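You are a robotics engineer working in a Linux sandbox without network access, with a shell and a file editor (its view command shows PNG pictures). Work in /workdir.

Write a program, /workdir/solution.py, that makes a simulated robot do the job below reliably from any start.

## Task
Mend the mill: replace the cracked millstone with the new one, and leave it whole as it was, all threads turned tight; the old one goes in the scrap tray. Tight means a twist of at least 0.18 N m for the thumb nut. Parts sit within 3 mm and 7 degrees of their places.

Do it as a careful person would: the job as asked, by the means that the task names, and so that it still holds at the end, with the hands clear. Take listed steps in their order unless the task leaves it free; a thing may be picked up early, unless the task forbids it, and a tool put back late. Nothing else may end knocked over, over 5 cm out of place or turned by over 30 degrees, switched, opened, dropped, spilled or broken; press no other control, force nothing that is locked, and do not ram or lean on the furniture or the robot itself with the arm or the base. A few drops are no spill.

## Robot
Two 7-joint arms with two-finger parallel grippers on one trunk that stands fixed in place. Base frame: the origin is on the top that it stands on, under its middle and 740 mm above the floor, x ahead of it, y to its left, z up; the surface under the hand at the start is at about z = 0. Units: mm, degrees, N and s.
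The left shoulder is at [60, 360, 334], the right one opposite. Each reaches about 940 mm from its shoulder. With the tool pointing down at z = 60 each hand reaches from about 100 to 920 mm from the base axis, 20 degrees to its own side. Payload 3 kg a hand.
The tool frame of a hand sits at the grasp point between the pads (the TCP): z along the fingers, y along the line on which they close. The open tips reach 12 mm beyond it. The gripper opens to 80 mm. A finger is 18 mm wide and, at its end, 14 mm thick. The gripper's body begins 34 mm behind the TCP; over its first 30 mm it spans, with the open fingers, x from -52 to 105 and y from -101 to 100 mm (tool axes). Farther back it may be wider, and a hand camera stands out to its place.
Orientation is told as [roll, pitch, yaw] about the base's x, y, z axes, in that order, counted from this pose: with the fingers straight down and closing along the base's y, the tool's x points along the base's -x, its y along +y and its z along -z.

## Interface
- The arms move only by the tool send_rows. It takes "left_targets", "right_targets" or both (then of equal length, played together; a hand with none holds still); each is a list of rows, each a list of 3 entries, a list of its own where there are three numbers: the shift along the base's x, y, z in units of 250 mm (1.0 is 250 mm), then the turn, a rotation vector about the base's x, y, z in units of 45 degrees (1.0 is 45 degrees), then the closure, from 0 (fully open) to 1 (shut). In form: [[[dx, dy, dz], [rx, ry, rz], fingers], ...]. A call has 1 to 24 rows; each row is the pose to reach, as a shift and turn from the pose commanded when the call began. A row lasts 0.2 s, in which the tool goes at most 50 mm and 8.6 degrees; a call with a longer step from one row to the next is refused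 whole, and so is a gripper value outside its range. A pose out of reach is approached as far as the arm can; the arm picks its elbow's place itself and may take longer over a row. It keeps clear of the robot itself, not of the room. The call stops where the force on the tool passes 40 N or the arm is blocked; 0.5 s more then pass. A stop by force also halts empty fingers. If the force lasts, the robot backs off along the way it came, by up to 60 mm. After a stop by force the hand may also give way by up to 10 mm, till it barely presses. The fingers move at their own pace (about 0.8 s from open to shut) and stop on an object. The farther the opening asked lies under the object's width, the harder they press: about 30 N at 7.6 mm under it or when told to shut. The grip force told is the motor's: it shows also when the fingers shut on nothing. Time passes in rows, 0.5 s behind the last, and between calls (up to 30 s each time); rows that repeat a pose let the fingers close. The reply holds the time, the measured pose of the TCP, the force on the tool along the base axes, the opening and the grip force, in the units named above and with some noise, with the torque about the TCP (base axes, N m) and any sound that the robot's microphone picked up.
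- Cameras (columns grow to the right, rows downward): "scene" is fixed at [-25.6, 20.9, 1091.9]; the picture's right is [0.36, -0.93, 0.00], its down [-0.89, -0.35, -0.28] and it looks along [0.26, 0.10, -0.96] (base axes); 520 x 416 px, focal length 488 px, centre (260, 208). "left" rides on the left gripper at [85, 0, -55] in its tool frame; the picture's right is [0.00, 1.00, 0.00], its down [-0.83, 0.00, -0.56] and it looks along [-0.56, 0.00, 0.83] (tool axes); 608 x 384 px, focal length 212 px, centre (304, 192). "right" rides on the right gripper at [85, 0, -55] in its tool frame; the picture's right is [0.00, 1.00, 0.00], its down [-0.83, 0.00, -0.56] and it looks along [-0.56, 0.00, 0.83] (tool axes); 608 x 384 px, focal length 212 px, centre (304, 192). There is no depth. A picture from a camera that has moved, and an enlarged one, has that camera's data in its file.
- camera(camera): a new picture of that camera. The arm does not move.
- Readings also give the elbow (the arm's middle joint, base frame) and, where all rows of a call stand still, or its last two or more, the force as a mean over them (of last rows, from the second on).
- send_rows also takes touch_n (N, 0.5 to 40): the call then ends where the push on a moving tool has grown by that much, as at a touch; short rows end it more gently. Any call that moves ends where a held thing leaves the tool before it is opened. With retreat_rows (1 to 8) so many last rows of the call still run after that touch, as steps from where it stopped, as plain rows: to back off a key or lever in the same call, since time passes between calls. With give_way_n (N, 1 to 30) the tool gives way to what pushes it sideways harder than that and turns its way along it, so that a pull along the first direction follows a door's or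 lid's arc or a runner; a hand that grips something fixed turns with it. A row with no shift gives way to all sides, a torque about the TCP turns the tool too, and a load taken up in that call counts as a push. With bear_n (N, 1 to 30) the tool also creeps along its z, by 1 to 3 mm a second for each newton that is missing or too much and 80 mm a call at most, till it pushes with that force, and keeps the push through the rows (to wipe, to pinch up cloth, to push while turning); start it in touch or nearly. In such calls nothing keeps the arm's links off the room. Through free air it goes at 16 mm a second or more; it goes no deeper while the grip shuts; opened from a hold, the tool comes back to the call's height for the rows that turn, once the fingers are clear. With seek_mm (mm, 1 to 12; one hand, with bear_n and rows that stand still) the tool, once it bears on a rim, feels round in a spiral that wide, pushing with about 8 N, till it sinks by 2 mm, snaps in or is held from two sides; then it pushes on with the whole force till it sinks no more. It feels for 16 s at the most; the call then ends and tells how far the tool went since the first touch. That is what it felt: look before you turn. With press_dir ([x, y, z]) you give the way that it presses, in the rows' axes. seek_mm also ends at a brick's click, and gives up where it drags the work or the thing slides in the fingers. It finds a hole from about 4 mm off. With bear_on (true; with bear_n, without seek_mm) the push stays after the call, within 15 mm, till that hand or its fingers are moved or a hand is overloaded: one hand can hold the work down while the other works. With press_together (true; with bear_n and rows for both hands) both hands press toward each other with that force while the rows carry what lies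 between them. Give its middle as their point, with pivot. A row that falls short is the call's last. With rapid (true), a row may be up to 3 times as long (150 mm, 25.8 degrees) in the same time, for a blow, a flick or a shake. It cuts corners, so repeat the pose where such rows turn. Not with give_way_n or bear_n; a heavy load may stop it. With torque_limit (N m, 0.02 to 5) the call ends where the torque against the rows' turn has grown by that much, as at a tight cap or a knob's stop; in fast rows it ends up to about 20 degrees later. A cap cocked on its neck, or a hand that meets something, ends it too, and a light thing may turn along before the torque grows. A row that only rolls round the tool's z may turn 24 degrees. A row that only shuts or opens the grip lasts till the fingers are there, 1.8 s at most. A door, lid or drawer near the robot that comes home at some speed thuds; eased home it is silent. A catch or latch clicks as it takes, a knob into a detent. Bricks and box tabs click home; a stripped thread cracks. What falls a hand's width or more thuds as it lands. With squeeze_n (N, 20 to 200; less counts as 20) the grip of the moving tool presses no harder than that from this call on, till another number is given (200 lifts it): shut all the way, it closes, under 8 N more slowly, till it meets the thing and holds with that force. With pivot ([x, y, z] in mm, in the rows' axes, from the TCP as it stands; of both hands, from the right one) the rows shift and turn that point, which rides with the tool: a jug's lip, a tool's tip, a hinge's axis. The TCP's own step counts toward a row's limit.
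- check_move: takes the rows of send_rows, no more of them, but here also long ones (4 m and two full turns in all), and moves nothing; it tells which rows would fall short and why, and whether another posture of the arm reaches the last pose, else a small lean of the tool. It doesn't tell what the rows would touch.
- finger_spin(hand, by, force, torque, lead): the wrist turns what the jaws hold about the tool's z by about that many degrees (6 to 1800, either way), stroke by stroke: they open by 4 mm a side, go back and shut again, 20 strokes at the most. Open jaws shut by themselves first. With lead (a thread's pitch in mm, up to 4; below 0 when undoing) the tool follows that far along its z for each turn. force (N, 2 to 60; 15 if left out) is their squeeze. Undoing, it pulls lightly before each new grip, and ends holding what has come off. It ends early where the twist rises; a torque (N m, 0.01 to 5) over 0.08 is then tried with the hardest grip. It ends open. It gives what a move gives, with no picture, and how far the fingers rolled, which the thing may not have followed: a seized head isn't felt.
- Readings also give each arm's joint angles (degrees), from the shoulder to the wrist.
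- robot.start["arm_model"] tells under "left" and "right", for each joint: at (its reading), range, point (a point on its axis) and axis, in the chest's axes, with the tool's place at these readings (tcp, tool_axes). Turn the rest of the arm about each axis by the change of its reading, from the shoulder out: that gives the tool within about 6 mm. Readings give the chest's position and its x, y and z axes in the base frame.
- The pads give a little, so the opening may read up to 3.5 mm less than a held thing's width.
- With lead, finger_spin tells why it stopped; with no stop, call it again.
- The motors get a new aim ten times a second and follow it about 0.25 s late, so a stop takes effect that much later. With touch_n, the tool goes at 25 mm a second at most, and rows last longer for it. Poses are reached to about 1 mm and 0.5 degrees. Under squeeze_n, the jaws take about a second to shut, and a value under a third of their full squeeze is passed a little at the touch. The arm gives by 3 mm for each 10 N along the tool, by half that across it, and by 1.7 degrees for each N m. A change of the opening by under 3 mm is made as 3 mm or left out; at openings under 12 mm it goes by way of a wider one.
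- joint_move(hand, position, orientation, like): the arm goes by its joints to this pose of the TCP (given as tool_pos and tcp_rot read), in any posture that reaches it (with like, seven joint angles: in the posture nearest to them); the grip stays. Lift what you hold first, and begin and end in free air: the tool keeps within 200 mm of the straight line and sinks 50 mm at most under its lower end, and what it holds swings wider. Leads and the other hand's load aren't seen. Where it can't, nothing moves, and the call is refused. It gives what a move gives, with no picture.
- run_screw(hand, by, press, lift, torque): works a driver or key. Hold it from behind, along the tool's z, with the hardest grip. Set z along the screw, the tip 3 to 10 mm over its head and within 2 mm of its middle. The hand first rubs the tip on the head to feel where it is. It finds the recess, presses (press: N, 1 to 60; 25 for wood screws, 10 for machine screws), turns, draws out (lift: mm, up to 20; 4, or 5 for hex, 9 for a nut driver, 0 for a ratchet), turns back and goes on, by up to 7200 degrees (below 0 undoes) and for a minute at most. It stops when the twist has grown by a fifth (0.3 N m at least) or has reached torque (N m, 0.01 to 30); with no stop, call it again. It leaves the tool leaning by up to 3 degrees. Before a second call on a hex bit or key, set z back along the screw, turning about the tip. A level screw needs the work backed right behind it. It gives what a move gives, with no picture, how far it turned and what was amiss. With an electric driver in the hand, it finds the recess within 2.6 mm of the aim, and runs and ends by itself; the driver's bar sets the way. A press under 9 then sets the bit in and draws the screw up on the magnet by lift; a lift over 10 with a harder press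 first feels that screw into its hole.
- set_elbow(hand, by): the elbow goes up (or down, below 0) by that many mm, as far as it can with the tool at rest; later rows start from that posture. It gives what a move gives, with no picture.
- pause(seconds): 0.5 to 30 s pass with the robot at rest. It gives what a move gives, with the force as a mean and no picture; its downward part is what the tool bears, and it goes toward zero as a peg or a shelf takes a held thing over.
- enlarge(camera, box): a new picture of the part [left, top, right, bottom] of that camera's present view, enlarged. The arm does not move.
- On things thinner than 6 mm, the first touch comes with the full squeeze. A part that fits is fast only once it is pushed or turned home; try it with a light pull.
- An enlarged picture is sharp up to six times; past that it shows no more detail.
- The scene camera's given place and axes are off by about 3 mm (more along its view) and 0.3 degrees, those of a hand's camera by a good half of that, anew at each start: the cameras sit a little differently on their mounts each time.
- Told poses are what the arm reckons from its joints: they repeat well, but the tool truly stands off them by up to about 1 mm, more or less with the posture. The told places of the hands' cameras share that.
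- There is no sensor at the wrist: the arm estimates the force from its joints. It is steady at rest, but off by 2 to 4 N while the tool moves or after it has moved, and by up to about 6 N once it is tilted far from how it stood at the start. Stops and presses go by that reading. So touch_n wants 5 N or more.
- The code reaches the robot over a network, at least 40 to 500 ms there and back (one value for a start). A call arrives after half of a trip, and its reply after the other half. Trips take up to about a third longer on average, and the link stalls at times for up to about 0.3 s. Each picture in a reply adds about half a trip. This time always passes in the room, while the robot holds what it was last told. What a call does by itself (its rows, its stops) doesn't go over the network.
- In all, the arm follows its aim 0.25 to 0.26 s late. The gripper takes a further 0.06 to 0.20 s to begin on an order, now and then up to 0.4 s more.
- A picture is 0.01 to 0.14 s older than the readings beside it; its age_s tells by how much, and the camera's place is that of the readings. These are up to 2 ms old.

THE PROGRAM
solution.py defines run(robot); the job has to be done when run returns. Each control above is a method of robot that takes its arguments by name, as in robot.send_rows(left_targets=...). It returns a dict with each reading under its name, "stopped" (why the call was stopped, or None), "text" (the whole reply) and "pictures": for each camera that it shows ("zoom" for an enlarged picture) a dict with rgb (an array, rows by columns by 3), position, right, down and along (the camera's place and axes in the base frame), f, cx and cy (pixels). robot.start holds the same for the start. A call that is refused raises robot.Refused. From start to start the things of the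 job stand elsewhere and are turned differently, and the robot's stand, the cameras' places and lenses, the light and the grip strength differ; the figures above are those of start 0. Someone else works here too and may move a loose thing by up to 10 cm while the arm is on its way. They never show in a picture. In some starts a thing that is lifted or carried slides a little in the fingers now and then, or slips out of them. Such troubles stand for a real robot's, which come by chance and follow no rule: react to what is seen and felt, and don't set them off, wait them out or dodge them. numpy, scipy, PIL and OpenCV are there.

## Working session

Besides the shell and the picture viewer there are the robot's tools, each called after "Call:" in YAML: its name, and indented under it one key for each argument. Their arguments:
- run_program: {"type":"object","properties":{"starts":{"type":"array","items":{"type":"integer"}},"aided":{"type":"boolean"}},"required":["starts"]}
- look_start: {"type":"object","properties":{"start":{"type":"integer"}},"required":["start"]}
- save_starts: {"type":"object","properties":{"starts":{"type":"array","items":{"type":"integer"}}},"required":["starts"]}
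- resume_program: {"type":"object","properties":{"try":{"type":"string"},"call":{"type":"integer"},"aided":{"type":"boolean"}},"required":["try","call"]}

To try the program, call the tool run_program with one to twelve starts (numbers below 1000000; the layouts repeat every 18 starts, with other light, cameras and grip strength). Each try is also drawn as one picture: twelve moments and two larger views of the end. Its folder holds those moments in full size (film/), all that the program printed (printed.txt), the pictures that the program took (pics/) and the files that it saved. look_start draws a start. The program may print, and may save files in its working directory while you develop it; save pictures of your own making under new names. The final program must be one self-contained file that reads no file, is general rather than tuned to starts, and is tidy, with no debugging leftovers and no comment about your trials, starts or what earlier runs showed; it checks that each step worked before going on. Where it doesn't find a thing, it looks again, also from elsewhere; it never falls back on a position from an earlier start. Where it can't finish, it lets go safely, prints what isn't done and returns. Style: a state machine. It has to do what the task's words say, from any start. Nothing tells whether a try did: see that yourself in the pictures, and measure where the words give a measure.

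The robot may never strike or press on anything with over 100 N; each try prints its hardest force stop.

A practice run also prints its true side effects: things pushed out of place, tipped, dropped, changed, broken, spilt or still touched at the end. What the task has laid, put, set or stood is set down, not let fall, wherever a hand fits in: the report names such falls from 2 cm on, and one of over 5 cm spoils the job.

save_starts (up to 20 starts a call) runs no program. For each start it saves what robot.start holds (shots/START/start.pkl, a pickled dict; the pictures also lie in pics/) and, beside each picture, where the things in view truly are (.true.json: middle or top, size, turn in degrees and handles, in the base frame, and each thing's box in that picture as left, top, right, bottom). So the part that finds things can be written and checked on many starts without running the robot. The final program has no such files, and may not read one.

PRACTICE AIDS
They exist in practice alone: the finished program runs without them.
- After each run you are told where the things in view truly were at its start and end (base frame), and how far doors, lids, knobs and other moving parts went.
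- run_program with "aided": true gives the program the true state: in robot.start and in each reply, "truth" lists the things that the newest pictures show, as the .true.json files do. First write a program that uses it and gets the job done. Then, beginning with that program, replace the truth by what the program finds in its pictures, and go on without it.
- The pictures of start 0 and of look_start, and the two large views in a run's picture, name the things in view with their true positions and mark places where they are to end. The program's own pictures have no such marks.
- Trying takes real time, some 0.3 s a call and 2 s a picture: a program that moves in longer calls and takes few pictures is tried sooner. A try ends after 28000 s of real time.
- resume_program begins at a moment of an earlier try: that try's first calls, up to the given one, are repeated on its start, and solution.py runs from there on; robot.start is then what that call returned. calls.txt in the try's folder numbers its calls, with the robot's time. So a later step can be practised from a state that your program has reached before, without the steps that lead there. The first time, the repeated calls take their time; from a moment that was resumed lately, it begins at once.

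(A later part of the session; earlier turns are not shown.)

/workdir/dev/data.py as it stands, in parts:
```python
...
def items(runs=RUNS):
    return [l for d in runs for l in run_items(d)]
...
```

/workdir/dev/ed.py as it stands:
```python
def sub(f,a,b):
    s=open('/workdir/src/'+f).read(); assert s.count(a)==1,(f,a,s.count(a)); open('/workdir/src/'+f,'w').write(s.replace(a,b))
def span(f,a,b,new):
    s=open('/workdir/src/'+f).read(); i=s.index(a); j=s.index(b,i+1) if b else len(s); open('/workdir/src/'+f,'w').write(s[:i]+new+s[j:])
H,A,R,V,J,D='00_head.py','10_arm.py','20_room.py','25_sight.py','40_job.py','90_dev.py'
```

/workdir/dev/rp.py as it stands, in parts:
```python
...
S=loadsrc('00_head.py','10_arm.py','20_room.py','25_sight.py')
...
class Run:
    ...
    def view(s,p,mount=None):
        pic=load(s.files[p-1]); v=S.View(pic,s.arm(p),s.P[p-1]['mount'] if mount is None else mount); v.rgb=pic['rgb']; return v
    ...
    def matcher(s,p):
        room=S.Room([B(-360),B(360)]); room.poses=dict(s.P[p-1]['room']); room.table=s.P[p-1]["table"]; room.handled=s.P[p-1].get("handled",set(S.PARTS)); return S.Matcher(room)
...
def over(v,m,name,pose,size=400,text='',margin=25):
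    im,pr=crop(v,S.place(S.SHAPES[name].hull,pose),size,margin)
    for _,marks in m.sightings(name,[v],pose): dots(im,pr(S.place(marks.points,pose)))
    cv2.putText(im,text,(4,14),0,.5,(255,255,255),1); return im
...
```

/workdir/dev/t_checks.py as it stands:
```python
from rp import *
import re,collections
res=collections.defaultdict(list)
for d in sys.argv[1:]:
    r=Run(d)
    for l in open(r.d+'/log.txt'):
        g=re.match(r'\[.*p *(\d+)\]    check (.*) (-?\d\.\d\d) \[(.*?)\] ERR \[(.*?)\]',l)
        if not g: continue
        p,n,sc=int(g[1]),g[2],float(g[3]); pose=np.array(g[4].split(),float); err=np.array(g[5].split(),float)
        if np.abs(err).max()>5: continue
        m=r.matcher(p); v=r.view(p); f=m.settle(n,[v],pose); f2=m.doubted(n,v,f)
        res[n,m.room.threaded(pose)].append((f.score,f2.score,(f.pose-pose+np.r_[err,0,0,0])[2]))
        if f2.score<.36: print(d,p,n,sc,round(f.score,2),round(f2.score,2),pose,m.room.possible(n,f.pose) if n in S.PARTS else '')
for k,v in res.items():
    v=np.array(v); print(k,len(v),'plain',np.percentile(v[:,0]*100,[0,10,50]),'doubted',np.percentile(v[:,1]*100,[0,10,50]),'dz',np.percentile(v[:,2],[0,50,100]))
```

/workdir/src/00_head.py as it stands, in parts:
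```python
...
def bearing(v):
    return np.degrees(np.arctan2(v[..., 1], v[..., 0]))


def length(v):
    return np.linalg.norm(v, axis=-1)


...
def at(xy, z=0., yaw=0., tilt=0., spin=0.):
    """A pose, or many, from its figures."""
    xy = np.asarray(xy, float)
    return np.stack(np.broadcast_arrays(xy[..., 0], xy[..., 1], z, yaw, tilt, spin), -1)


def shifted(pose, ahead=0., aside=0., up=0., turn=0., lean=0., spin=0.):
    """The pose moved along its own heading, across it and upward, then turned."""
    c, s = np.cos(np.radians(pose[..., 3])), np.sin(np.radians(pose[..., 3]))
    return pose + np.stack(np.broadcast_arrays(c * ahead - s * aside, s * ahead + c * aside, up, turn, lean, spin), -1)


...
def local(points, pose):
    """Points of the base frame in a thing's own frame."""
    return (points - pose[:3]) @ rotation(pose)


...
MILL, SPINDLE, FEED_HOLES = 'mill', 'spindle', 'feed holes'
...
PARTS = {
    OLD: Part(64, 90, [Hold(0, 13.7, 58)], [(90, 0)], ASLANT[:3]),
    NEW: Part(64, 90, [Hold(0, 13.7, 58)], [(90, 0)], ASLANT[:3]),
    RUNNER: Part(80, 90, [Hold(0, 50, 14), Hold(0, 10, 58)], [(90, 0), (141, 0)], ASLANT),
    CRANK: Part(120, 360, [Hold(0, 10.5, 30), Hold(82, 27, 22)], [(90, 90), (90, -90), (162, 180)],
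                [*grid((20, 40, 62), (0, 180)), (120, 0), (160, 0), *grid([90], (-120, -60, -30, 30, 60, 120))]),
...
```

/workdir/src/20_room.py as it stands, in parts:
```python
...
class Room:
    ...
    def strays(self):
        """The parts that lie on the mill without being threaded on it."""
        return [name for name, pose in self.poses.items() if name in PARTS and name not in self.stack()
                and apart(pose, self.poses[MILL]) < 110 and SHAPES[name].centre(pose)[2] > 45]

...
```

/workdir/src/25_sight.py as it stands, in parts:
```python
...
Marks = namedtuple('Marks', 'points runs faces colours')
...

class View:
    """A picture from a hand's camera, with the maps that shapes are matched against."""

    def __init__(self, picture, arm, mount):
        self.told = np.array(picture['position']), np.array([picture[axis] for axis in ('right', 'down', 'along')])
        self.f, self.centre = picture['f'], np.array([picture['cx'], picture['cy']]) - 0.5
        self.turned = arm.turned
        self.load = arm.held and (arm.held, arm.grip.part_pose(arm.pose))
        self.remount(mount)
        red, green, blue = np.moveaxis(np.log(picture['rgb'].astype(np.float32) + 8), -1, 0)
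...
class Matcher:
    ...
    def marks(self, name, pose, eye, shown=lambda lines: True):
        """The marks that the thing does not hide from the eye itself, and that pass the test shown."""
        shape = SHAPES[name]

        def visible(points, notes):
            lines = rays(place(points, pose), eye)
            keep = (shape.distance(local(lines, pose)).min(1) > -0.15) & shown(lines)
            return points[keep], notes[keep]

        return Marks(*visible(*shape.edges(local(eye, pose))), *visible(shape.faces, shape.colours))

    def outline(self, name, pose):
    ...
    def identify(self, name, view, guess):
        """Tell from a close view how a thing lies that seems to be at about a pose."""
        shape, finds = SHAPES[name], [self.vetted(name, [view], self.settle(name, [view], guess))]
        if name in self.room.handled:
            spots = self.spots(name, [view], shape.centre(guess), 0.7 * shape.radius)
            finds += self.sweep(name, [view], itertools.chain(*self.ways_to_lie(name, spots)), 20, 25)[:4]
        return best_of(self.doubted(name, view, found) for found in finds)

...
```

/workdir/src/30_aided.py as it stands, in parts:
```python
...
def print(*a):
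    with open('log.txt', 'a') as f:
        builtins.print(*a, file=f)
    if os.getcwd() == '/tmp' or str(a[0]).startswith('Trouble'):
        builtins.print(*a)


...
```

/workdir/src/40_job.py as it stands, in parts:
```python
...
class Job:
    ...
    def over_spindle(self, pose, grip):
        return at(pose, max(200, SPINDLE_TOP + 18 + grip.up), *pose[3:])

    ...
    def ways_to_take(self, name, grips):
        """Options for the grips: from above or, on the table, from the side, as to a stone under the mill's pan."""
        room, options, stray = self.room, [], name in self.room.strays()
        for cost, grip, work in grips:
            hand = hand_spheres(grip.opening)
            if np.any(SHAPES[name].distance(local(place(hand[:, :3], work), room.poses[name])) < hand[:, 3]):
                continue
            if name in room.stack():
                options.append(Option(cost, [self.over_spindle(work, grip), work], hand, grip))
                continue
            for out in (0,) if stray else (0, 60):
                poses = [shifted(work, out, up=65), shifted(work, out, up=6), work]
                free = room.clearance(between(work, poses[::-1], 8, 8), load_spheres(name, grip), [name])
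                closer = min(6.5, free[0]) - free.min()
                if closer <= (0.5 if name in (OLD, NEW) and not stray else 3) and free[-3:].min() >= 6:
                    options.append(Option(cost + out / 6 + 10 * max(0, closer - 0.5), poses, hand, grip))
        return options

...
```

```bash
cd /workdir/dev; grep -v "elbow gap\|travel of 0 \|sweep" ../runs/048_start129/log.txt | cut -c1-190 | sed -n 1,110p;  grep -v "elbow gap" ../runs/040_start129/log.txt | cut -c1-190 | sed -n 84,120p
```

```text
[ 244.0 c  1 p  1] APPROACH cracked millstone 
[ 244.0 c  1 p  1] TROUBLE the fingers cannot get at the cracked millstone
[ 244.0 c  1 p  1] RECOVER cracked millstone 
[ 248.0 c  4 p  1] SEARCH cracked millstone 
[ 250.2 c  6 p  1]    travel of 195 () cost -3 [336.9  90.8 250.   30.6  34.    0. ] NoneType 0.4s
[ 250.2 c  8 p  3]    identify cracked millstone 0.28 [319.  369.8  28.7 173.6  87.  -36.1] ERR [ 17.  301.8 -29.3] yaw -20.4 truetilt 18 3.2s
[ 250.2 c  9 p  4]    identify cracked millstone 0.28 [318.9 369.5  28.8 173.6  87.   36.2] ERR [ 16.9 301.5 -29.2] yaw -38.1 truetilt 18 3.1s
[ 250.2 c 10 p  5]    identify cracked millstone 0.29 [319.  369.9  28.8 173.6  87.   30.4] ERR [ 17.  301.9 -29.2] yaw -44.0 truetilt 18 2.9s
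[ 250.2 c 11 p  6]    identify cracked millstone 0.65 [302.4  70.3  58.5 234.5  17.7  13.5] ERR [0.4 2.3 0.5] yaw 0.0 truetilt 18 4.0s
[ 250.2 c 11 p  6]    hunt cracked millstone 0.65 [302.4  70.3  58.5 234.5  17.7  13.5] ERR [0.4 2.3 0.5] yaw 0.0 truetilt 18 20.0s
[ 250.2 c 11 p  6] APPROACH cracked millstone 
[ 250.2 c 11 p  6] TROUBLE the fingers cannot get at the cracked millstone
[ 250.2 c 11 p  6] RECOVER cracked millstone 
[ 275.3 c 14 p  6] SEARCH cracked millstone 
[ 277.8 c 16 p  6]    travel of 195 () cost -1 [322.1 105.1 250.   60.6  34.    0. ] NoneType 0.3s
[ 277.8 c 18 p  8]    identify cracked millstone 0.35 [167.  339.1  28.2 203.7  87.1  66.8] ERR [-135.   271.1  -29.8] yaw 22.5 truetilt 18 3.4s
[ 277.8 c 19 p  9]    identify cracked millstone 0.43 [501.1 210.   26.2 328.1  70.4   1.4] ERR [199.1 142.  -31.8] yaw -8.5 truetilt 18 3.7s
[ 277.8 c 19 p  9]    hunt cracked millstone 0.43 [501.1 210.   26.2 328.1  70.4   1.4] ERR [199.1 142.  -31.8] yaw -8.5 truetilt 18 9.5s
[ 277.8 c 19 p  9] APPROACH cracked millstone 
[ 293.5 c 22 p  9]    travel of 18 (7,) cost 135 [511.5 203.5  34.8 -31.9 -10.    0. ] Grip 0.1s
[ 293.5 c 23 p 10]    check cracked millstone 0.14 [513.7 213.9  28.2 328.8  57.7   3.7] ERR [211.7 145.9 -29.8] yaw -5.4 truetilt 18 0.3s
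[ 293.5 c 25 p 12]    identify cracked millstone 0.38 [572.2 310.6  25.9 325.1  53.5   1.1] ERR [270.2 242.6 -32.1] yaw -11.8 truetilt 18 3.2s
[ 293.5 c 25 p 12]    hunt cracked millstone 0.38 [572.2 310.6  25.9 325.1  53.5   1.1] ERR [270.2 242.6 -32.1] yaw -11.8 truetilt 18 6.1s
[ 293.5 c 26 p 13]    check cracked millstone 0.19 [574.3 311.4  25.4 326.2  51.1 -24.9] ERR [272.3 243.4 -32.6] yaw -36.7 truetilt 18 0.3s
[ 293.5 c 28 p 15]    identify cracked millstone 0.17 [544.6 340.4  29.2 315.1  82.  -32.7] ERR [242.6 272.4 -28.8] yaw 34.4 truetilt 18 3.4s
[ 293.5 c 29 p 16]    identify cracked millstone 0.44 [583.4 329.9  27.1 327.9  51.5 -45.7] ERR [281.4 261.9 -30.9] yaw 34.2 truetilt 18 3.4s
[ 293.5 c 29 p 16]    hunt cracked millstone 0.44 [583.4 329.9  27.1 327.9  51.5 -45.7] ERR [281.4 261.9 -30.9] yaw 34.2 truetilt 18 9.2s
[ 293.5 c 30 p 17]    check cracked millstone 0.46 [589.4 338.5  26.5 328.   51.5 -21.2] ERR [287.4 270.5 -31.5] yaw -31.3 truetilt 18 0.3s
[ 293.5 c 31 p 18]    check cracked millstone 0.22 [586.8 332.3  26.2 329.5  50.6 -44.5] ERR [284.8 264.3 -31.8] yaw 37.0 truetilt 18 0.3s
[ 293.5 c 33 p 20]    identify cracked millstone 0.18 [544.2 339.6  29.2 314.4  81.7 -18.7] ERR [242.2 271.6 -28.8] yaw -42.3 truetilt 18 3.2s
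[ 293.5 c 34 p 21]    identify cracked millstone 0.46 [588.6 336.6  25.9 328.2  51.4   5.5] ERR [286.6 268.6 -32.1] yaw -4.4 truetilt 18 3.3s
[ 293.5 c 34 p 21]    hunt cracked millstone 0.46 [588.6 336.6  25.9 328.2  51.4   5.5] ERR [286.6 268.6 -32.1] yaw -4.4 truetilt 18 8.6s
[ 293.5 c 34 p 21] APPROACH cracked millstone 
[ 293.5 c 34 p 21]    travel of 18 (7,) None 0.1s
[ 293.5 c 34 p 21]    travel of 592 (7,) None 0.4s
[ 293.5 c 34 p 21]    travel of 18 (2,) None 0.0s
[ 293.5 c 34 p 21]    travel of 592 (2,) None 0.4s
[ 293.5 c 34 p 21]    travel of 18 (-1,) None 0.0s
[ 293.5 c 34 p 21]    travel of 592 (-1,) None 0.4s
[ 293.5 c 34 p 21] TROUBLE the fingers cannot get at the cracked millstone
[ 293.5 c 34 p 21] RECOVER cracked millstone 
[ 327.9 c 37 p 21] SEARCH cracked millstone 
[ 336.8 c 41 p 21]    travel of 270 () cost 9 [551.8 321.1 250.  202.8  34.    0. ] NoneType 0.5s
[ 336.8 c 43 p 23]    identify cracked millstone 0.31 [337.9 500.1  28.4  60.1  87.1 -44.4] ERR [ 35.9 432.1 -29.6] yaw 37.7 truetilt 18 3.0s
[ 336.8 c 44 p 24]    identify cracked millstone 0.30 [322.8 508.9  28.2  60.1  87.1 -37.3] ERR [ 20.8 440.9 -29.8] yaw 44.8 truetilt 18 2.9s
[ 336.8 c 45 p 25]    identify cracked millstone 0.44 [548.5 239.   28.1 147.9  93.2   9.7] ERR [246.5 171.  -29.9] yaw -0.4 truetilt 18 3.5s
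[ 336.8 c 45 p 25]    hunt cracked millstone 0.44 [548.5 239.   28.1 147.9  93.2   9.7] ERR [246.5 171.  -29.9] yaw -0.4 truetilt 18 14.0s
[ 336.8 c 45 p 25] APPROACH cracked millstone 
[ 361.3 c 49 p 25]    travel of 18 (7,) cost 72 [535.5 247.1  31.  -32.1 -25.    0. ] Grip 0.1s
[ 361.3 c 50 p 26]    check cracked millstone 0.04 [558.4 225.9  26.5 139.  100.9  44.3] ERR [256.4 157.9 -31.5] yaw 25.3 truetilt 18 0.2s
[ 361.3 c 52 p 28]    identify cracked millstone 0.26 [494.7 149.1  26.8 200.4  70.2  56.3] ERR [192.7  81.1 -31.2] yaw 8.7 truetilt 18 3.3s
[ 361.3 c 52 p 28]    hunt cracked millstone 0.26 [494.7 149.1  26.8 200.4  70.2  56.3] ERR [192.7  81.1 -31.2] yaw 8.7 truetilt 18 6.0s
[ 361.3 c 53 p 29]    check cracked millstone 0.03 [558.  226.2  27.  138.4 101.1 -42.6] ERR [256.  158.2 -31. ] yaw 27.8 truetilt 18 0.3s
[ 361.3 c 55 p 31]    identify cracked millstone 0.18 [489.5 162.6  26.1 200.5  70.2   7.8] ERR [187.5  94.6 -31.9] yaw -39.7 truetilt 18 3.5s
[ 361.3 c 56 p 32]    identify cracked millstone 0.19 [507.  116.1  26.6 200.4  70.4 -33.4] ERR [205.   48.1 -31.4] yaw 9.0 truetilt 18 3.2s
[ 361.3 c 56 p 32]    hunt cracked millstone 0.19 [507.  116.1  26.6 200.4  70.4 -33.4] ERR [205.   48.1 -31.4] yaw 9.0 truetilt 18 9.5s
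[ 361.3 c 56 p 32] SEARCH cracked millstone 
[ 387.9 c 59 p 32]    travel of 270 () cost 7 [509.  245.4 250.  170.8  34.    0. ] NoneType 0.4s
[ 387.9 c 61 p 34]    identify cracked millstone 0.19 [421.4 407.2  28.5 242.6 103.3 -50.8] ERR [119.4 339.2 -29.5] yaw 33.8 truetilt 18 2.6s
[ 387.9 c 62 p 35]    identify cracked millstone 0.20 [343.7 234.8  28.8 262.   84.3 -23.6] ERR [ 41.7 166.8 -29.2] yaw -9.6 truetilt 18 4.0s
[ 387.9 c 63 p 36]    identify cracked millstone 0.46 [538.1 219.9  28.4 147.9  90.   16.8] ERR [236.1 151.9 -29.6] yaw 6.7 truetilt 18 3.7s
[ 387.9 c 63 p 36]    hunt cracked millstone 0.46 [538.1 219.9  28.4 147.9  90.   16.8] ERR [236.1 151.9 -29.6] yaw 6.7 truetilt 18 15.7s
[ 387.9 c 63 p 36] APPROACH cracked millstone 
[ 407.4 c 65 p 36]    travel of 18 (7,) cost 62 [523.9 228.8  31.  147.9  50.    0. ] Grip 0.1s
[ 407.4 c 66 p 37]    check cracked millstone 0.46 [531.4 210.2  28.6 147.9  90.5  43.9] ERR [229.4 142.2 -29.4] yaw 33.9 truetilt 18 0.3s
[ 407.4 c 67 p 38]    check cracked millstone 0.46 [526.9 202.9  28.5 147.9  90.5   9.9] ERR [224.9 134.9 -29.5] yaw -0.3 truetilt 18 0.3s
[ 407.4 c 68 p 39]    check cracked millstone 0.47 [526.2 201.8  28.6 147.9  90.5 -25.1] ERR [224.2 133.8 -29.4] yaw -35.2 truetilt 18 0.3s
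[ 407.4 c 68 p 39] APPROACH cracked millstone 
[ 411.2 c 70 p 39]    travel of 18 (7,) cost 61 [512.  210.7  31.1 147.9  50.    0. ] Grip 0.1s
[ 411.2 c 71 p 40]    check cracked millstone 0.45 [523.  197.2  29.7 147.9  90.7   1.2] ERR [221.  129.2 -28.3] yaw -8.9 truetilt 18 0.4s
[ 411.2 c 72 p 41]    check cracked millstone 0.45 [523.6 198.1  30.6 147.9  90.7 -37.9] ERR [221.6 130.1 -27.4] yaw 42.1 truetilt 18 0.3s
[ 415.9 c 74 p 41] LIFT cracked millstone 
[ 417.4 c 75 p 41] TROUBLE the jaws did not shut on the cracked millstone
[ 417.4 c 75 p 41] RECOVER cracked millstone 
[ 420.7 c 78 p 41] APPROACH cracked millstone 
[ 424.0 c 81 p 41]    travel of 18 (7,) cost 107 [509.4 207.   33.  147.9  50.    0. ] Grip 0.1s
[ 424.0 c 82 p 42]    check cracked millstone 0.45 [521.  194.7  31.1 147.9  91.3 -58.2] ERR [219.  126.7 -26.9] yaw 21.7 truetilt 18 0.3s
[ 424.0 c 83 p 43]    check cracked millstone 0.44 [ 521.1  194.9   31.4  148.    91.3 -104. ] ERR [219.1 126.9 -26.6] yaw -24.1 truetilt 18 0.3s
[ 428.6 c 86 p 44]    check cracked millstone 0.49 [ 516.6  188.8   31.5  147.9   91.9 -152.8] ERR [214.6 120.8 -26.5] yaw 17.1 truetilt 18 0.3s
[ 430.9 c 87 p 44] APPROACH cracked millstone 
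[ 432.7 c 89 p 44]    travel of 18 (7,) cost 106 [506.9 203.8  33.7 148.   50.    0. ] Grip 0.1s
[ 432.7 c 90 p 45]    check cracked millstone 0.46 [524.3 200.2  30.8 147.9  91.3 -98.8] ERR [222.3 132.2 -27.2] yaw -18.8 truetilt 18 0.4s
[ 432.7 c 91 p 46]    check cracked millstone 0.45 [ 523.1  198.2   30.8  147.9   91.3 -112.9] ERR [221.1 130.2 -27.2] yaw -33.0 truetilt 18 0.3s
[ 437.3 c 94 p 47]    check cracked millstone 0.51 [ 525.8  203.5   32.8  147.9   92.  -112.3] ERR [223.8 135.5 -25.2] yaw -32.4 truetilt 18 0.3s
[ 439.6 c 95 p 47] APPROACH cracked millstone 
[ 441.4 c 97 p 47]    travel of 18 (7,) cost 157 [508.9 207.1  33.1 147.9  50.    0. ] Grip 0.1s
[ 441.4 c 98 p 48]    check cracked millstone 0.44 [ 520.1  193.7   31.6  147.9   91.4 -144.5] ERR [218.1 125.7 -26.4] yaw 25.5 truetilt 18 0.3s
[ 441.4 c 99 p 49]    check cracked millstone 0.45 [ 523.3  198.6   31.7  147.9   91.4 -131.7] ERR [221.3 130.6 -26.3] yaw 38.3 truetilt 18 0.3s
[ 441.4 c100 p 50]    check cracked millstone 0.45 [ 523.9  199.6   30.5  147.9   91.4 -132.3] ERR [221.9 131.6 -27.5] yaw 37.6 truetilt 18 0.3s
[ 448.1 c103 p 51]    check cracked millstone 0.52 [ 519.6  193.5   29.1  147.9   91.7 -169.9] ERR [217.6 125.5 -28.9] yaw 0.1 truetilt 18 0.3s
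[ 450.3 c104 p 51] APPROACH cracked millstone 
[ 459.0 c108 p 51]    travel of 18 (7,) cost 161 [510.9 207.8  33.8 -32.1 -25.    0. ] Grip 0.1s
[ 459.0 c109 p 52]    check cracked millstone -0.02 [ 522.5  201.7   30.3  144.7   99.1 -100.8] ERR [220.5 133.7 -27.7] yaw -24.1 truetilt 18 0.4s
[ 459.0 c111 p 54]    identify cracked millstone 0.34 [492.5  79.7  27.3  31.8 104.6 -58.9] ERR [190.5  11.7 -30.7] yaw -5.2 truetilt 18 3.5s
[ 459.0 c112 p 55]    identify cracked millstone 0.36 [513.9  77.1  28.6  31.8 104.2  -5. ] ERR [211.9   9.1 -29.4] yaw -41.2 truetilt 18 3.2s
[ 459.0 c113 p 56]    identify cracked millstone 0.41 [548.3  52.1  26.7 211.7  75.4  16.6] ERR [246.3 -15.9 -31.3] yaw -19.7 truetilt 18 2.3s
[ 459.0 c114 p 57]    identify cracked millstone 0.19 [440.   73.4  26.  288.7  25.2 -17.8] ERR [138.    5.4 -32. ] yaw 23.0 truetilt 18 3.5s
[ 459.0 c115 p 58]    identify cracked millstone 0.33 [488.5 117.6  27.4 211.8  75.4  -9.3] ERR [186.5  49.6 -30.6] yaw 44.5 truetilt 18 3.2s
[ 459.0 c115 p 58]    hunt cracked millstone 0.41 [548.3  52.1  26.7 211.7  75.4  16.6] ERR [246.3 -15.9 -31.3] yaw -19.7 truetilt 18 18.6s
[ 459.0 c116 p 59]    check cracked millstone 0.37 [548.5  51.8  26.8 211.8  75.5  17.4] ERR [246.5 -16.2 -31.2] yaw -18.9 truetilt 18 0.3s
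[ 459.0 c116 p 59] APPROACH cracked millstone 
[ 459.0 c116 p 59]    travel of 18 (7,) None 0.0s
[ 459.0 c116 p 59]    travel of 560 (7,) None 0.6s
[ 486.0 c118 p 59]    travel of 18 (2,) cost 100 [535.8  44.   33.8  31.8 -25.    0. ] Grip 0.1s
[ 486.0 c119 p 60]    check cracked millstone -0.03 [562.8  48.5  26.4 213.2  71.9 -12.1] ERR [260.8 -19.5 -31.6] yaw 43.1 truetilt 18 0.3s
[ 486.0 c120 p 61]    hunt cracked millstone 0.00 [548.5  51.8  26.8 211.8  75.5  17.4] ERR [246.5 -16.2 -31.2] yaw -18.9 truetilt 18 2.7s
[ 486.0 c121 p 62]    check cracked millstone -0.04 [561.3  47.8  27.4 217.   74.   -9.5] ERR [259.3 -20.2 -30.6] yaw -40.4 truetilt 18 0.3s
[ 486.0 c123 p 64]    identify cracked millstone 0.23 [488.6  61.4  21.1  58.1  40.5 -34.2] ERR [186.6  -6.6 -36.9] yaw -44.1 truetilt 18 3.8s
[ 486.0 c123 p 64]    hunt cracked millstone 0.23 [488.6  61.4  21.1  58.1  40.5 -34.2] ERR [186.6  -6.6 -36.9] yaw -44.1 truetilt 18 6.4s
[ 486.0 c123 p 64] SEARCH cracked millstone 
[ 232.0 c130 p 26] APPROACH cracked millstone 
[ 232.0 c130 p 26]    travel of 0 (7,) None 0.0s
[ 232.0 c130 p 26]    travel of 6 (7,) None 0.0s
[ 232.0 c130 p 26]    travel of 256 (7,) None 0.4s
[ 232.0 c130 p 26]    travel of 0 (2,) None 0.0s
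[ 232.0 c130 p 26]    travel of 6 (2,) None 0.0s
[ 255.5 c132 p 26]    travel of 256 (2,) cost 223 [298.5  67.4  80.2 195.   20.    0. ] Pinch 0.4s
[ 255.5 c133 p 27]    check cracked millstone 0.60 [302.3  70.   58.4 235.2  17.6  12. ] ERR [0.3 2.  0.4] yaw -0.8 truetilt 18 0.4s
[ 262.7 c136 p 28]    check cracked millstone 0.59 [302.   69.9  57.8 233.5  18.6  14.2] ERR [-0.   1.9 -0.2] yaw -0.3 truetilt 18 0.3s
[ 262.7 c136 p 28] LIFT cracked millstone 
[ 266.3 c138 p 28]    stop send_rows stopped in row 4 (right hand): the held thing left the tool; the commanded pose is now the measured one [275.9  55.3  80.8] 0.0
[ 266.3 c138 p 28] TROUBLE the cracked millstone slipped out of the fingers
[ 266.3 c138 p 28] RECOVER cracked millstone 
[ 270.5 c141 p 28] SEARCH cracked millstone 
[ 273.4 c143 p 28]    travel of 183 () cost -2 [239.8  56.7 250.  182.3  34.    0. ] NoneType 0.3s
[ 273.4 c144 p 29]    sweep cracked millstone [0.11] [314.5 102.1 122.3 187.9  19.8 -38.8] ERR [ 3.5 52.1 59.3] yaw -14.8 truetilt 22 0.3s
[ 273.4 c144 p 29]    sweep cracked millstone [0.24, 0.23, 0.22, 0.21, 0.2, 0.18] [ 121.7 -196.5   29.1  325.5   88.3   23.2] ERR [-189.3 -246.5  -33.9] yaw 4.6 truetilt 22 2.0s
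[ 273.4 c145 p 30]    sweep cracked millstone [0.26, 0.26, 0.25, 0.25, 0.24, 0.24, 0.19, 0.19, 0.07, 0.06, 0.06, 0.06, 0.05, 0.05, 0.05, 0.04, 0.03, 0.03, 0.03, 0.02] [ 132.3 -209.3   29.   
[ 273.4 c145 p 30]    identify cracked millstone 0.26 [ 114.6 -206.8   29.8  325.5   87.4   39.7] ERR [-196.4 -256.8  -33.2] yaw 21.2 truetilt 22 2.9s
[ 273.4 c146 p 31]    sweep cracked millstone [0.45, 0.45, 0.16, 0.15, 0.14, 0.14, 0.12, 0.12, 0.12, 0.12, 0.11, 0.1, 0.1, 0.1, 0.09, 0.08, 0.08, 0.07, 0.07, 0.06] [500.7 209.6  26.8 327.9  
[ 273.4 c146 p 31]    identify cracked millstone 0.32 [514.6 231.4  26.4 328.   68.5  -8.2] ERR [203.6 181.4 -36.6] yaw -24.3 truetilt 22 3.1s
[ 273.4 c146 p 31]    sweep cracked millstone [0.56, 0.45, 0.44, 0.42, 0.39, 0.38] [309.1  47.6  63.   96.8   9.6 -22. ] ERR [-1.9 -2.4  0. ] yaw 0.8 truetilt 22 3.4s
[ 273.4 c147 p 32]    sweep cracked millstone [0.59, 0.57, 0.57, 0.56, 0.55, 0.55, 0.54, 0.53, 0.46, 0.46, 0.42, 0.38, 0.35, 0.34, 0.3, 0.26, 0.2, 0.18, 0.18, 0.13] [312.2  50.7  63.6 198.7 
[ 273.4 c147 p 32]    identify cracked millstone 0.57 [312.2  50.7  63.6 198.7  16.6 -35.5] ERR [1.2 0.7 0.6] yaw -0.8 truetilt 22 4.1s
[ 273.4 c147 p 32]    hunt cracked millstone 0.57 [312.2  50.7  63.6 198.7  16.6 -35.5] ERR [1.2 0.7 0.6] yaw -0.8 truetilt 22 15.9s
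[ 273.4 c147 p 32] APPROACH cracked millstone 
[ 273.4 c147 p 32]    travel of 0 (7,) None 0.0s
[ 273.4 c147 p 32]    travel of 24 (7,) None 0.0s
[ 296.1 c149 p 32]    travel of 704 (7,) cost 156 [307.5  48.5  80.5 210.   20.    0. ] Pinch 1.1s
[ 296.1 c150 p 33]    check cracked millstone 0.56 [312.1  50.8  61.7 206.   22.1 -43.7] ERR [ 1.1  0.8 -1.3] yaw -1.7 truetilt 22 0.3s
[ 300.4 c153 p 34]    check cracked millstone 0.59 [312.   50.7  61.9 206.8  22.1 -44.5] ERR [ 1.   0.7 -1.1] yaw -1.7 truetilt 22 0.4s
[ 300.4 c153 p 34] LIFT cracked millstone 
[ 304.9 c155 p 34] SET_ASIDE cracked millstone 
[ 311.2 c158 p 34]    travel of 600 () cost 210 [ 451.  -121.1   27.3  124.    20.     0. ] Pinch 0.9s
[ 314.5 c160 p 34]    stop send_rows stopped in row 7 (right hand): the force on the tool changed by as much as was asked; the commanded pose now l [ 450.9 -121.    25.3] 57.4
[ 317.1 c163 p 35]    check cracked millstone 0.49 [ 452.8 -124.5   -0.    76.6    0.     2.3] ERR [-1.2 -0.5 -0. ] yaw 2.8 truetilt 0 0.2s
[ 317.1 c163 p 35] APPROACH cracked millstone 
```

View /workdir/runs/048_start129/film.png

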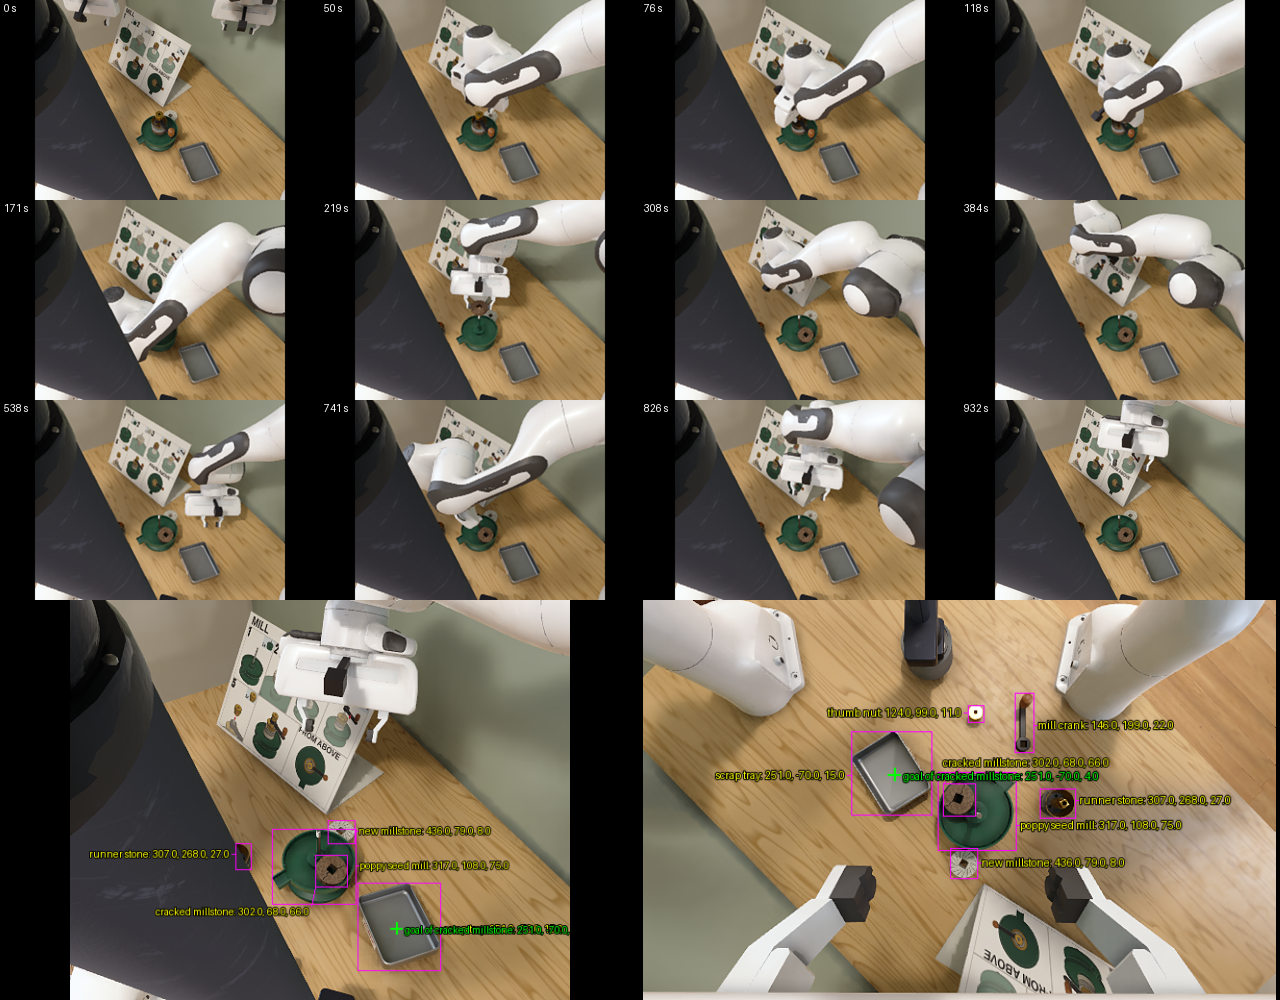

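```bash
cd /workdir/dev; python - <<'E'
from rp import *
r=Run('048_start129')
ims=[]
for p,pose in ((9,[501.1,210.,26.2,328.1,70.4,1.4]),(16,[583.4,329.9,27.1,327.9,51.5,-45.7]),(25,[548.5,239.,28.1,147.9,93.2,9.7]),(38,[526.9,202.9,28.5,147.9,90.5,9.9]),(47,[525.8,203.5,32.8,147.9,92.,-112.3]),(56,[548.3,52.1,26.7,211.7,75.4,16.6]),(3,[319.,369.8,28.7,173.6,87.,-36.1]),(8,[167.,339.1,28.2,203.7,87.1,66.8])):
    v=r.view(p); m=r.matcher(p); pose=np.array(pose)
    ims.append(over(v,m,S.OLD,pose,380,f'p{p}',60))
cv2.imwrite('/workdir/m.png',np.vstack([np.hstack(ims[:4]),np.hstack(ims[4:])]))
print(r.P[9]['room'])
E
```

```text
{'mill': array([ 324.5,   98.5,    0. , -135.7,    0. ,   -0. ]), 'leaflet': array([671.2, 251.8,   0. , 238. ,  -0. ,   0. ]), 'scrap tray': array([251.3, -68.9,   0. ,  32.3,   0. ,  -0. ]), 'new millstone': array([434.4,  79.5,   0. , -23.4,   0. ,  -4.2]), 'thumb nut': array([123.7,  98.4,   0. , 274.6,   0. ,   0. ]), 'crank': array([ 184.9,  199. ,   -0. , -179.4,   -0. ,    0. ]), 'runner stone': array([305.7, 267.5,   0. ,   0. ,   0. , 208.5])}
```

View /workdir/m.png

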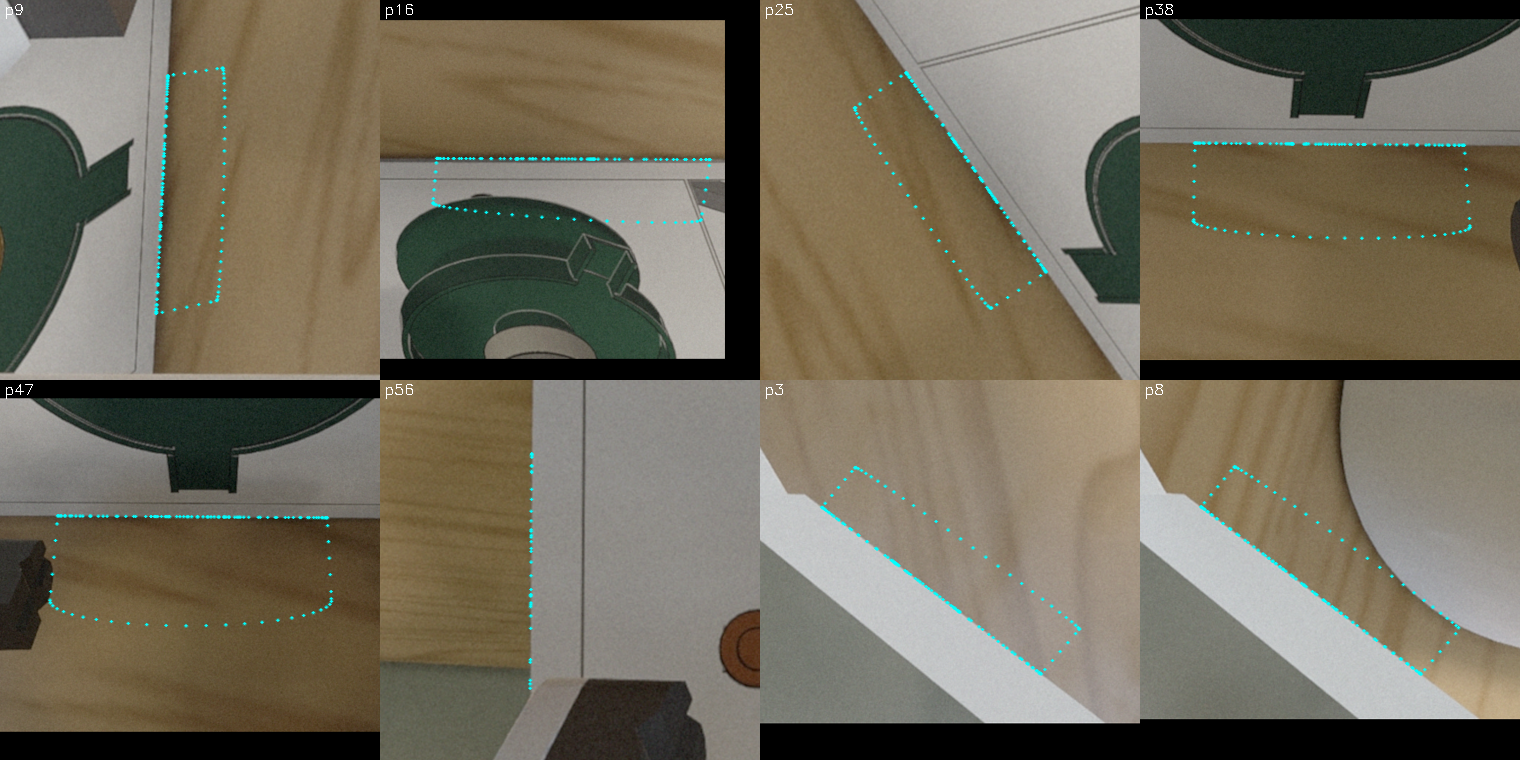

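```bash
cd /workdir; cp -r src old/src_048; PYTHONPATH=dev python - <<'E'
from ed import *
sub(V,'''        return Marks(*visible(*shape.edges(local(eye, pose))), *visible(shape.faces, shape.colours))
''','''        marks = Marks(*visible(*shape.edges(local(eye, pose))), *visible(shape.faces, shape.colours))
        return thinned(marks, local(eye, pose), shape.spacing) if name in PARTS else marks
''')
sub(V,'''class View:
''','''def thinned(marks, eye, spacing):
    """The marks without those that fall on an earlier edge mark, as they do where a face is seen edge-on."""
    def gaps(points):
        one, other = ((some - eye) / length(some - eye)[:, None] for some in (points, marks.points))
        return length(one[:, None] - other) * length(eye) / spacing

    edges, faces = ~np.tril(gaps(marks.points) < 0.35, -1).any(1), ~(gaps(marks.faces) < 0.5).any(1)
    return Marks(marks.points[edges], marks.runs[edges], marks.faces[faces], marks.colours[faces])


class View:
''')
sub(J,'''            for out in (0,) if stray else (0, 60):
                poses = [shifted(work, out, up=65), shifted(work, out, up=6), work]
''','''            ways = {out / 6: [shifted(work, out, up=65), shifted(work, out, up=6), work] for out in (0, 60)}
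            if stray:
                outward = shifted(at((0, 0), yaw=bearing(room.poses[name] - room.poses[MILL])), 8)
                ways = {0: [self.over_spindle(work, 30) + at(outward), shifted(work, up=6), work]}
            for extra, poses in ways.items():
''')
E
grep -n "over_spindle" src/40_job.py; sed -n '/def ways_to_take/,/return options/p' src/40_job.py
```

```text
90:    def over_spindle(self, pose, grip):
284:                options.append(Option(cost, [self.over_spindle(work, grip), work], hand, grip))
289:                ways = {0: [self.over_spindle(work, 30) + at(outward), shifted(work, up=6), work]}
501:            options.append(Option(60 * (name == RUNNER and turn > 0), [self.over_spindle(work, arm.grip), work],
    def ways_to_take(self, name, grips):
        """Options for the grips: from above or, on the table, from the side, as to a stone under the mill's pan."""
        room, options, stray = self.room, [], name in self.room.strays()
        for cost, grip, work in grips:
            hand = hand_spheres(grip.opening)
            if np.any(SHAPES[name].distance(local(place(hand[:, :3], work), room.poses[name])) < hand[:, 3]):
                continue
            if name in room.stack():
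                options.append(Option(cost, [self.over_spindle(work, grip), work], hand, grip))
                continue
            ways = {out / 6: [shifted(work, out, up=65), shifted(work, out, up=6), work] for out in (0, 60)}
            if stray:
                outward = shifted(at((0, 0), yaw=bearing(room.poses[name] - room.poses[MILL])), 8)
                ways = {0: [self.over_spindle(work, 30) + at(outward), shifted(work, up=6), work]}
            for extra, poses in ways.items():
                free = room.clearance(between(work, poses[::-1], 8, 8), load_spheres(name, grip), [name])
                closer = min(6.5, free[0]) - free.min()
                if closer <= (0.5 if name in (OLD, NEW) and not stray else 3) and free[-3:].min() >= 6:
                    options.append(Option(cost + out / 6 + 10 * max(0, closer - 0.5), poses, hand, grip))
        return options
```

```bash
cd /workdir; PYTHONPATH=dev python - <<'E'
from ed import *
sub(J,'''            ways = {out / 6: [shifted(work, out, up=65), shifted(work, out, up=6), work] for out in (0, 60)}
            if stray:
                outward = shifted(at((0, 0), yaw=bearing(room.poses[name] - room.poses[MILL])), 8)
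                ways = {0: [self.over_spindle(work, 30) + at(outward), shifted(work, up=6), work]}
            for extra, poses in ways.items():
''','''            for out in (0,) if stray else (0, 60):
                poses = [shifted(work, out, up=65) + stray * past_spindle, shifted(work, out, up=6), work]
''')
sub(J,'''        room, options, stray = self.room, [], name in self.room.strays()
''','''        room, options, stray = self.room, [], name in self.room.strays()
        past_spindle = at(shifted(at((0, 0), yaw=bearing(room.poses[name] - room.poses[MILL])), 10), 50)
''')
E
cd dev; cat > t_false.py <<'E'
from rp import *
r=Run('048_start129')
for p,pose in ((9,[501.1,210.,26.2,328.1,70.4,1.4]),(16,[583.4,329.9,27.1,327.9,51.5,-45.7]),(25,[548.5,239.,28.1,147.9,93.2,9.7]),(38,[526.9,202.9,28.5,147.9,90.5,9.9]),(47,[525.8,203.5,32.8,147.9,92.,-112.3]),(56,[548.3,52.1,26.7,211.7,75.4,16.6]),(3,[319.,369.8,28.7,173.6,87.,-36.1]),(8,[167.,339.1,28.2,203.7,87.1,66.8]),(6,[302.4,70.3,58.5,234.5,17.7,13.5])):
    v=r.view(p); m=r.matcher(p); pose=np.array(pose); m.room.poses.pop(S.OLD,0); t=time.time()
    f=m.identify(S.OLD,v,pose); print(p,round(f.score,2),f.pose,round(time.time()-t,1))
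E
(OMP_NUM_THREADS=1 python t_false.py) & (OMP_NUM_THREADS=1 timeout 550 python t_checks.py 030_start111 040_start118 2>&1 | tail -30 > /tmp/b.txt); wait; cat /tmp/b.txt
```

```text
9 0.3 [495.2 201.2  27.1 328.1  70.4 -64.7] 3.5
16 0.26 [584.1 332.1  28.6 329.1  52.4   5.8] 3.3
25 0.27 [543.6 231.2  28.6 148.   93.3  32.1] 3.1
38 0.29 [540.3 224.3  28.4 147.9  90.5  -4.2] 3.2
47 0.35 [535.4 218.7  28.8 147.9  92.1 -47.3] 3.0
56 0.31 [548.3  52.1  26.7 211.8  75.5  16.6] 2.4
3 0.23 [320.2 380.6  29.1 173.6  87.  -46.9] 2.7
8 0.28 [152.3 332.6  28.2  23.7  93.    7.1] 2.9
6 0.67 [302.5  70.2  58.3 233.7  17.5  14.1] 3.6
040_start118 50 thumb nut 0.36 0.32 0.32 [124.3  98.1  -0.  276.1  -0.   -0. ] True
('thumb nut', np.True_) 4 plain [40.7 40.8 46.3] doubted [39.9 40.2 44.3] dz [-0.8 -0.4 -0.1]
('thumb nut', np.False_) 6 plain [32.  38.6 49.9] doubted [32.  38.6 49.9] dz [-0.  0.  0.]
('crank', np.True_) 5 plain [57.8 58.8 61.9] doubted [57.8 58.3 61.7] dz [1.  1.1 1.4]
('crank', np.False_) 5 plain [55.  56.5 58.9] doubted [55.  56.5 58.9] dz [-0. -0. -0.]
('runner stone', np.True_) 4 plain [63.1 64.2 67.3] doubted [62.4 63.2 66.6] dz [-0.4  0.1  0.3]
('runner stone', np.False_) 7 plain [61.8 63.1 71.7] doubted [61.8 63.1 71.7] dz [-0.5 -0.5 -0.5]
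('cracked millstone', np.True_) 2 plain [73.5 73.5 73.5] doubted [73.5 73.5 73.5] dz [-1.8 -1.4 -1. ]
('scrap tray', np.False_) 5 plain [58.8 58.8 67.7] doubted [58.8 58.8 62.6] dz [-0.  0.  0.]
('cracked millstone', np.False_) 6 plain [61.9 62.5 64.6] doubted [61.9 62.5 64.6] dz [-0. -0. -0.]
('new millstone', np.False_) 7 plain [50.7 53.2 65.2] doubted [50.7 53.2 65.2] dz [-0. -0. -0.]
('new millstone', np.True_) 2 plain [61.9 62.9 66.8] doubted [61.9 62.9 66.8] dz [-2.2 -1.2 -0.3]
```

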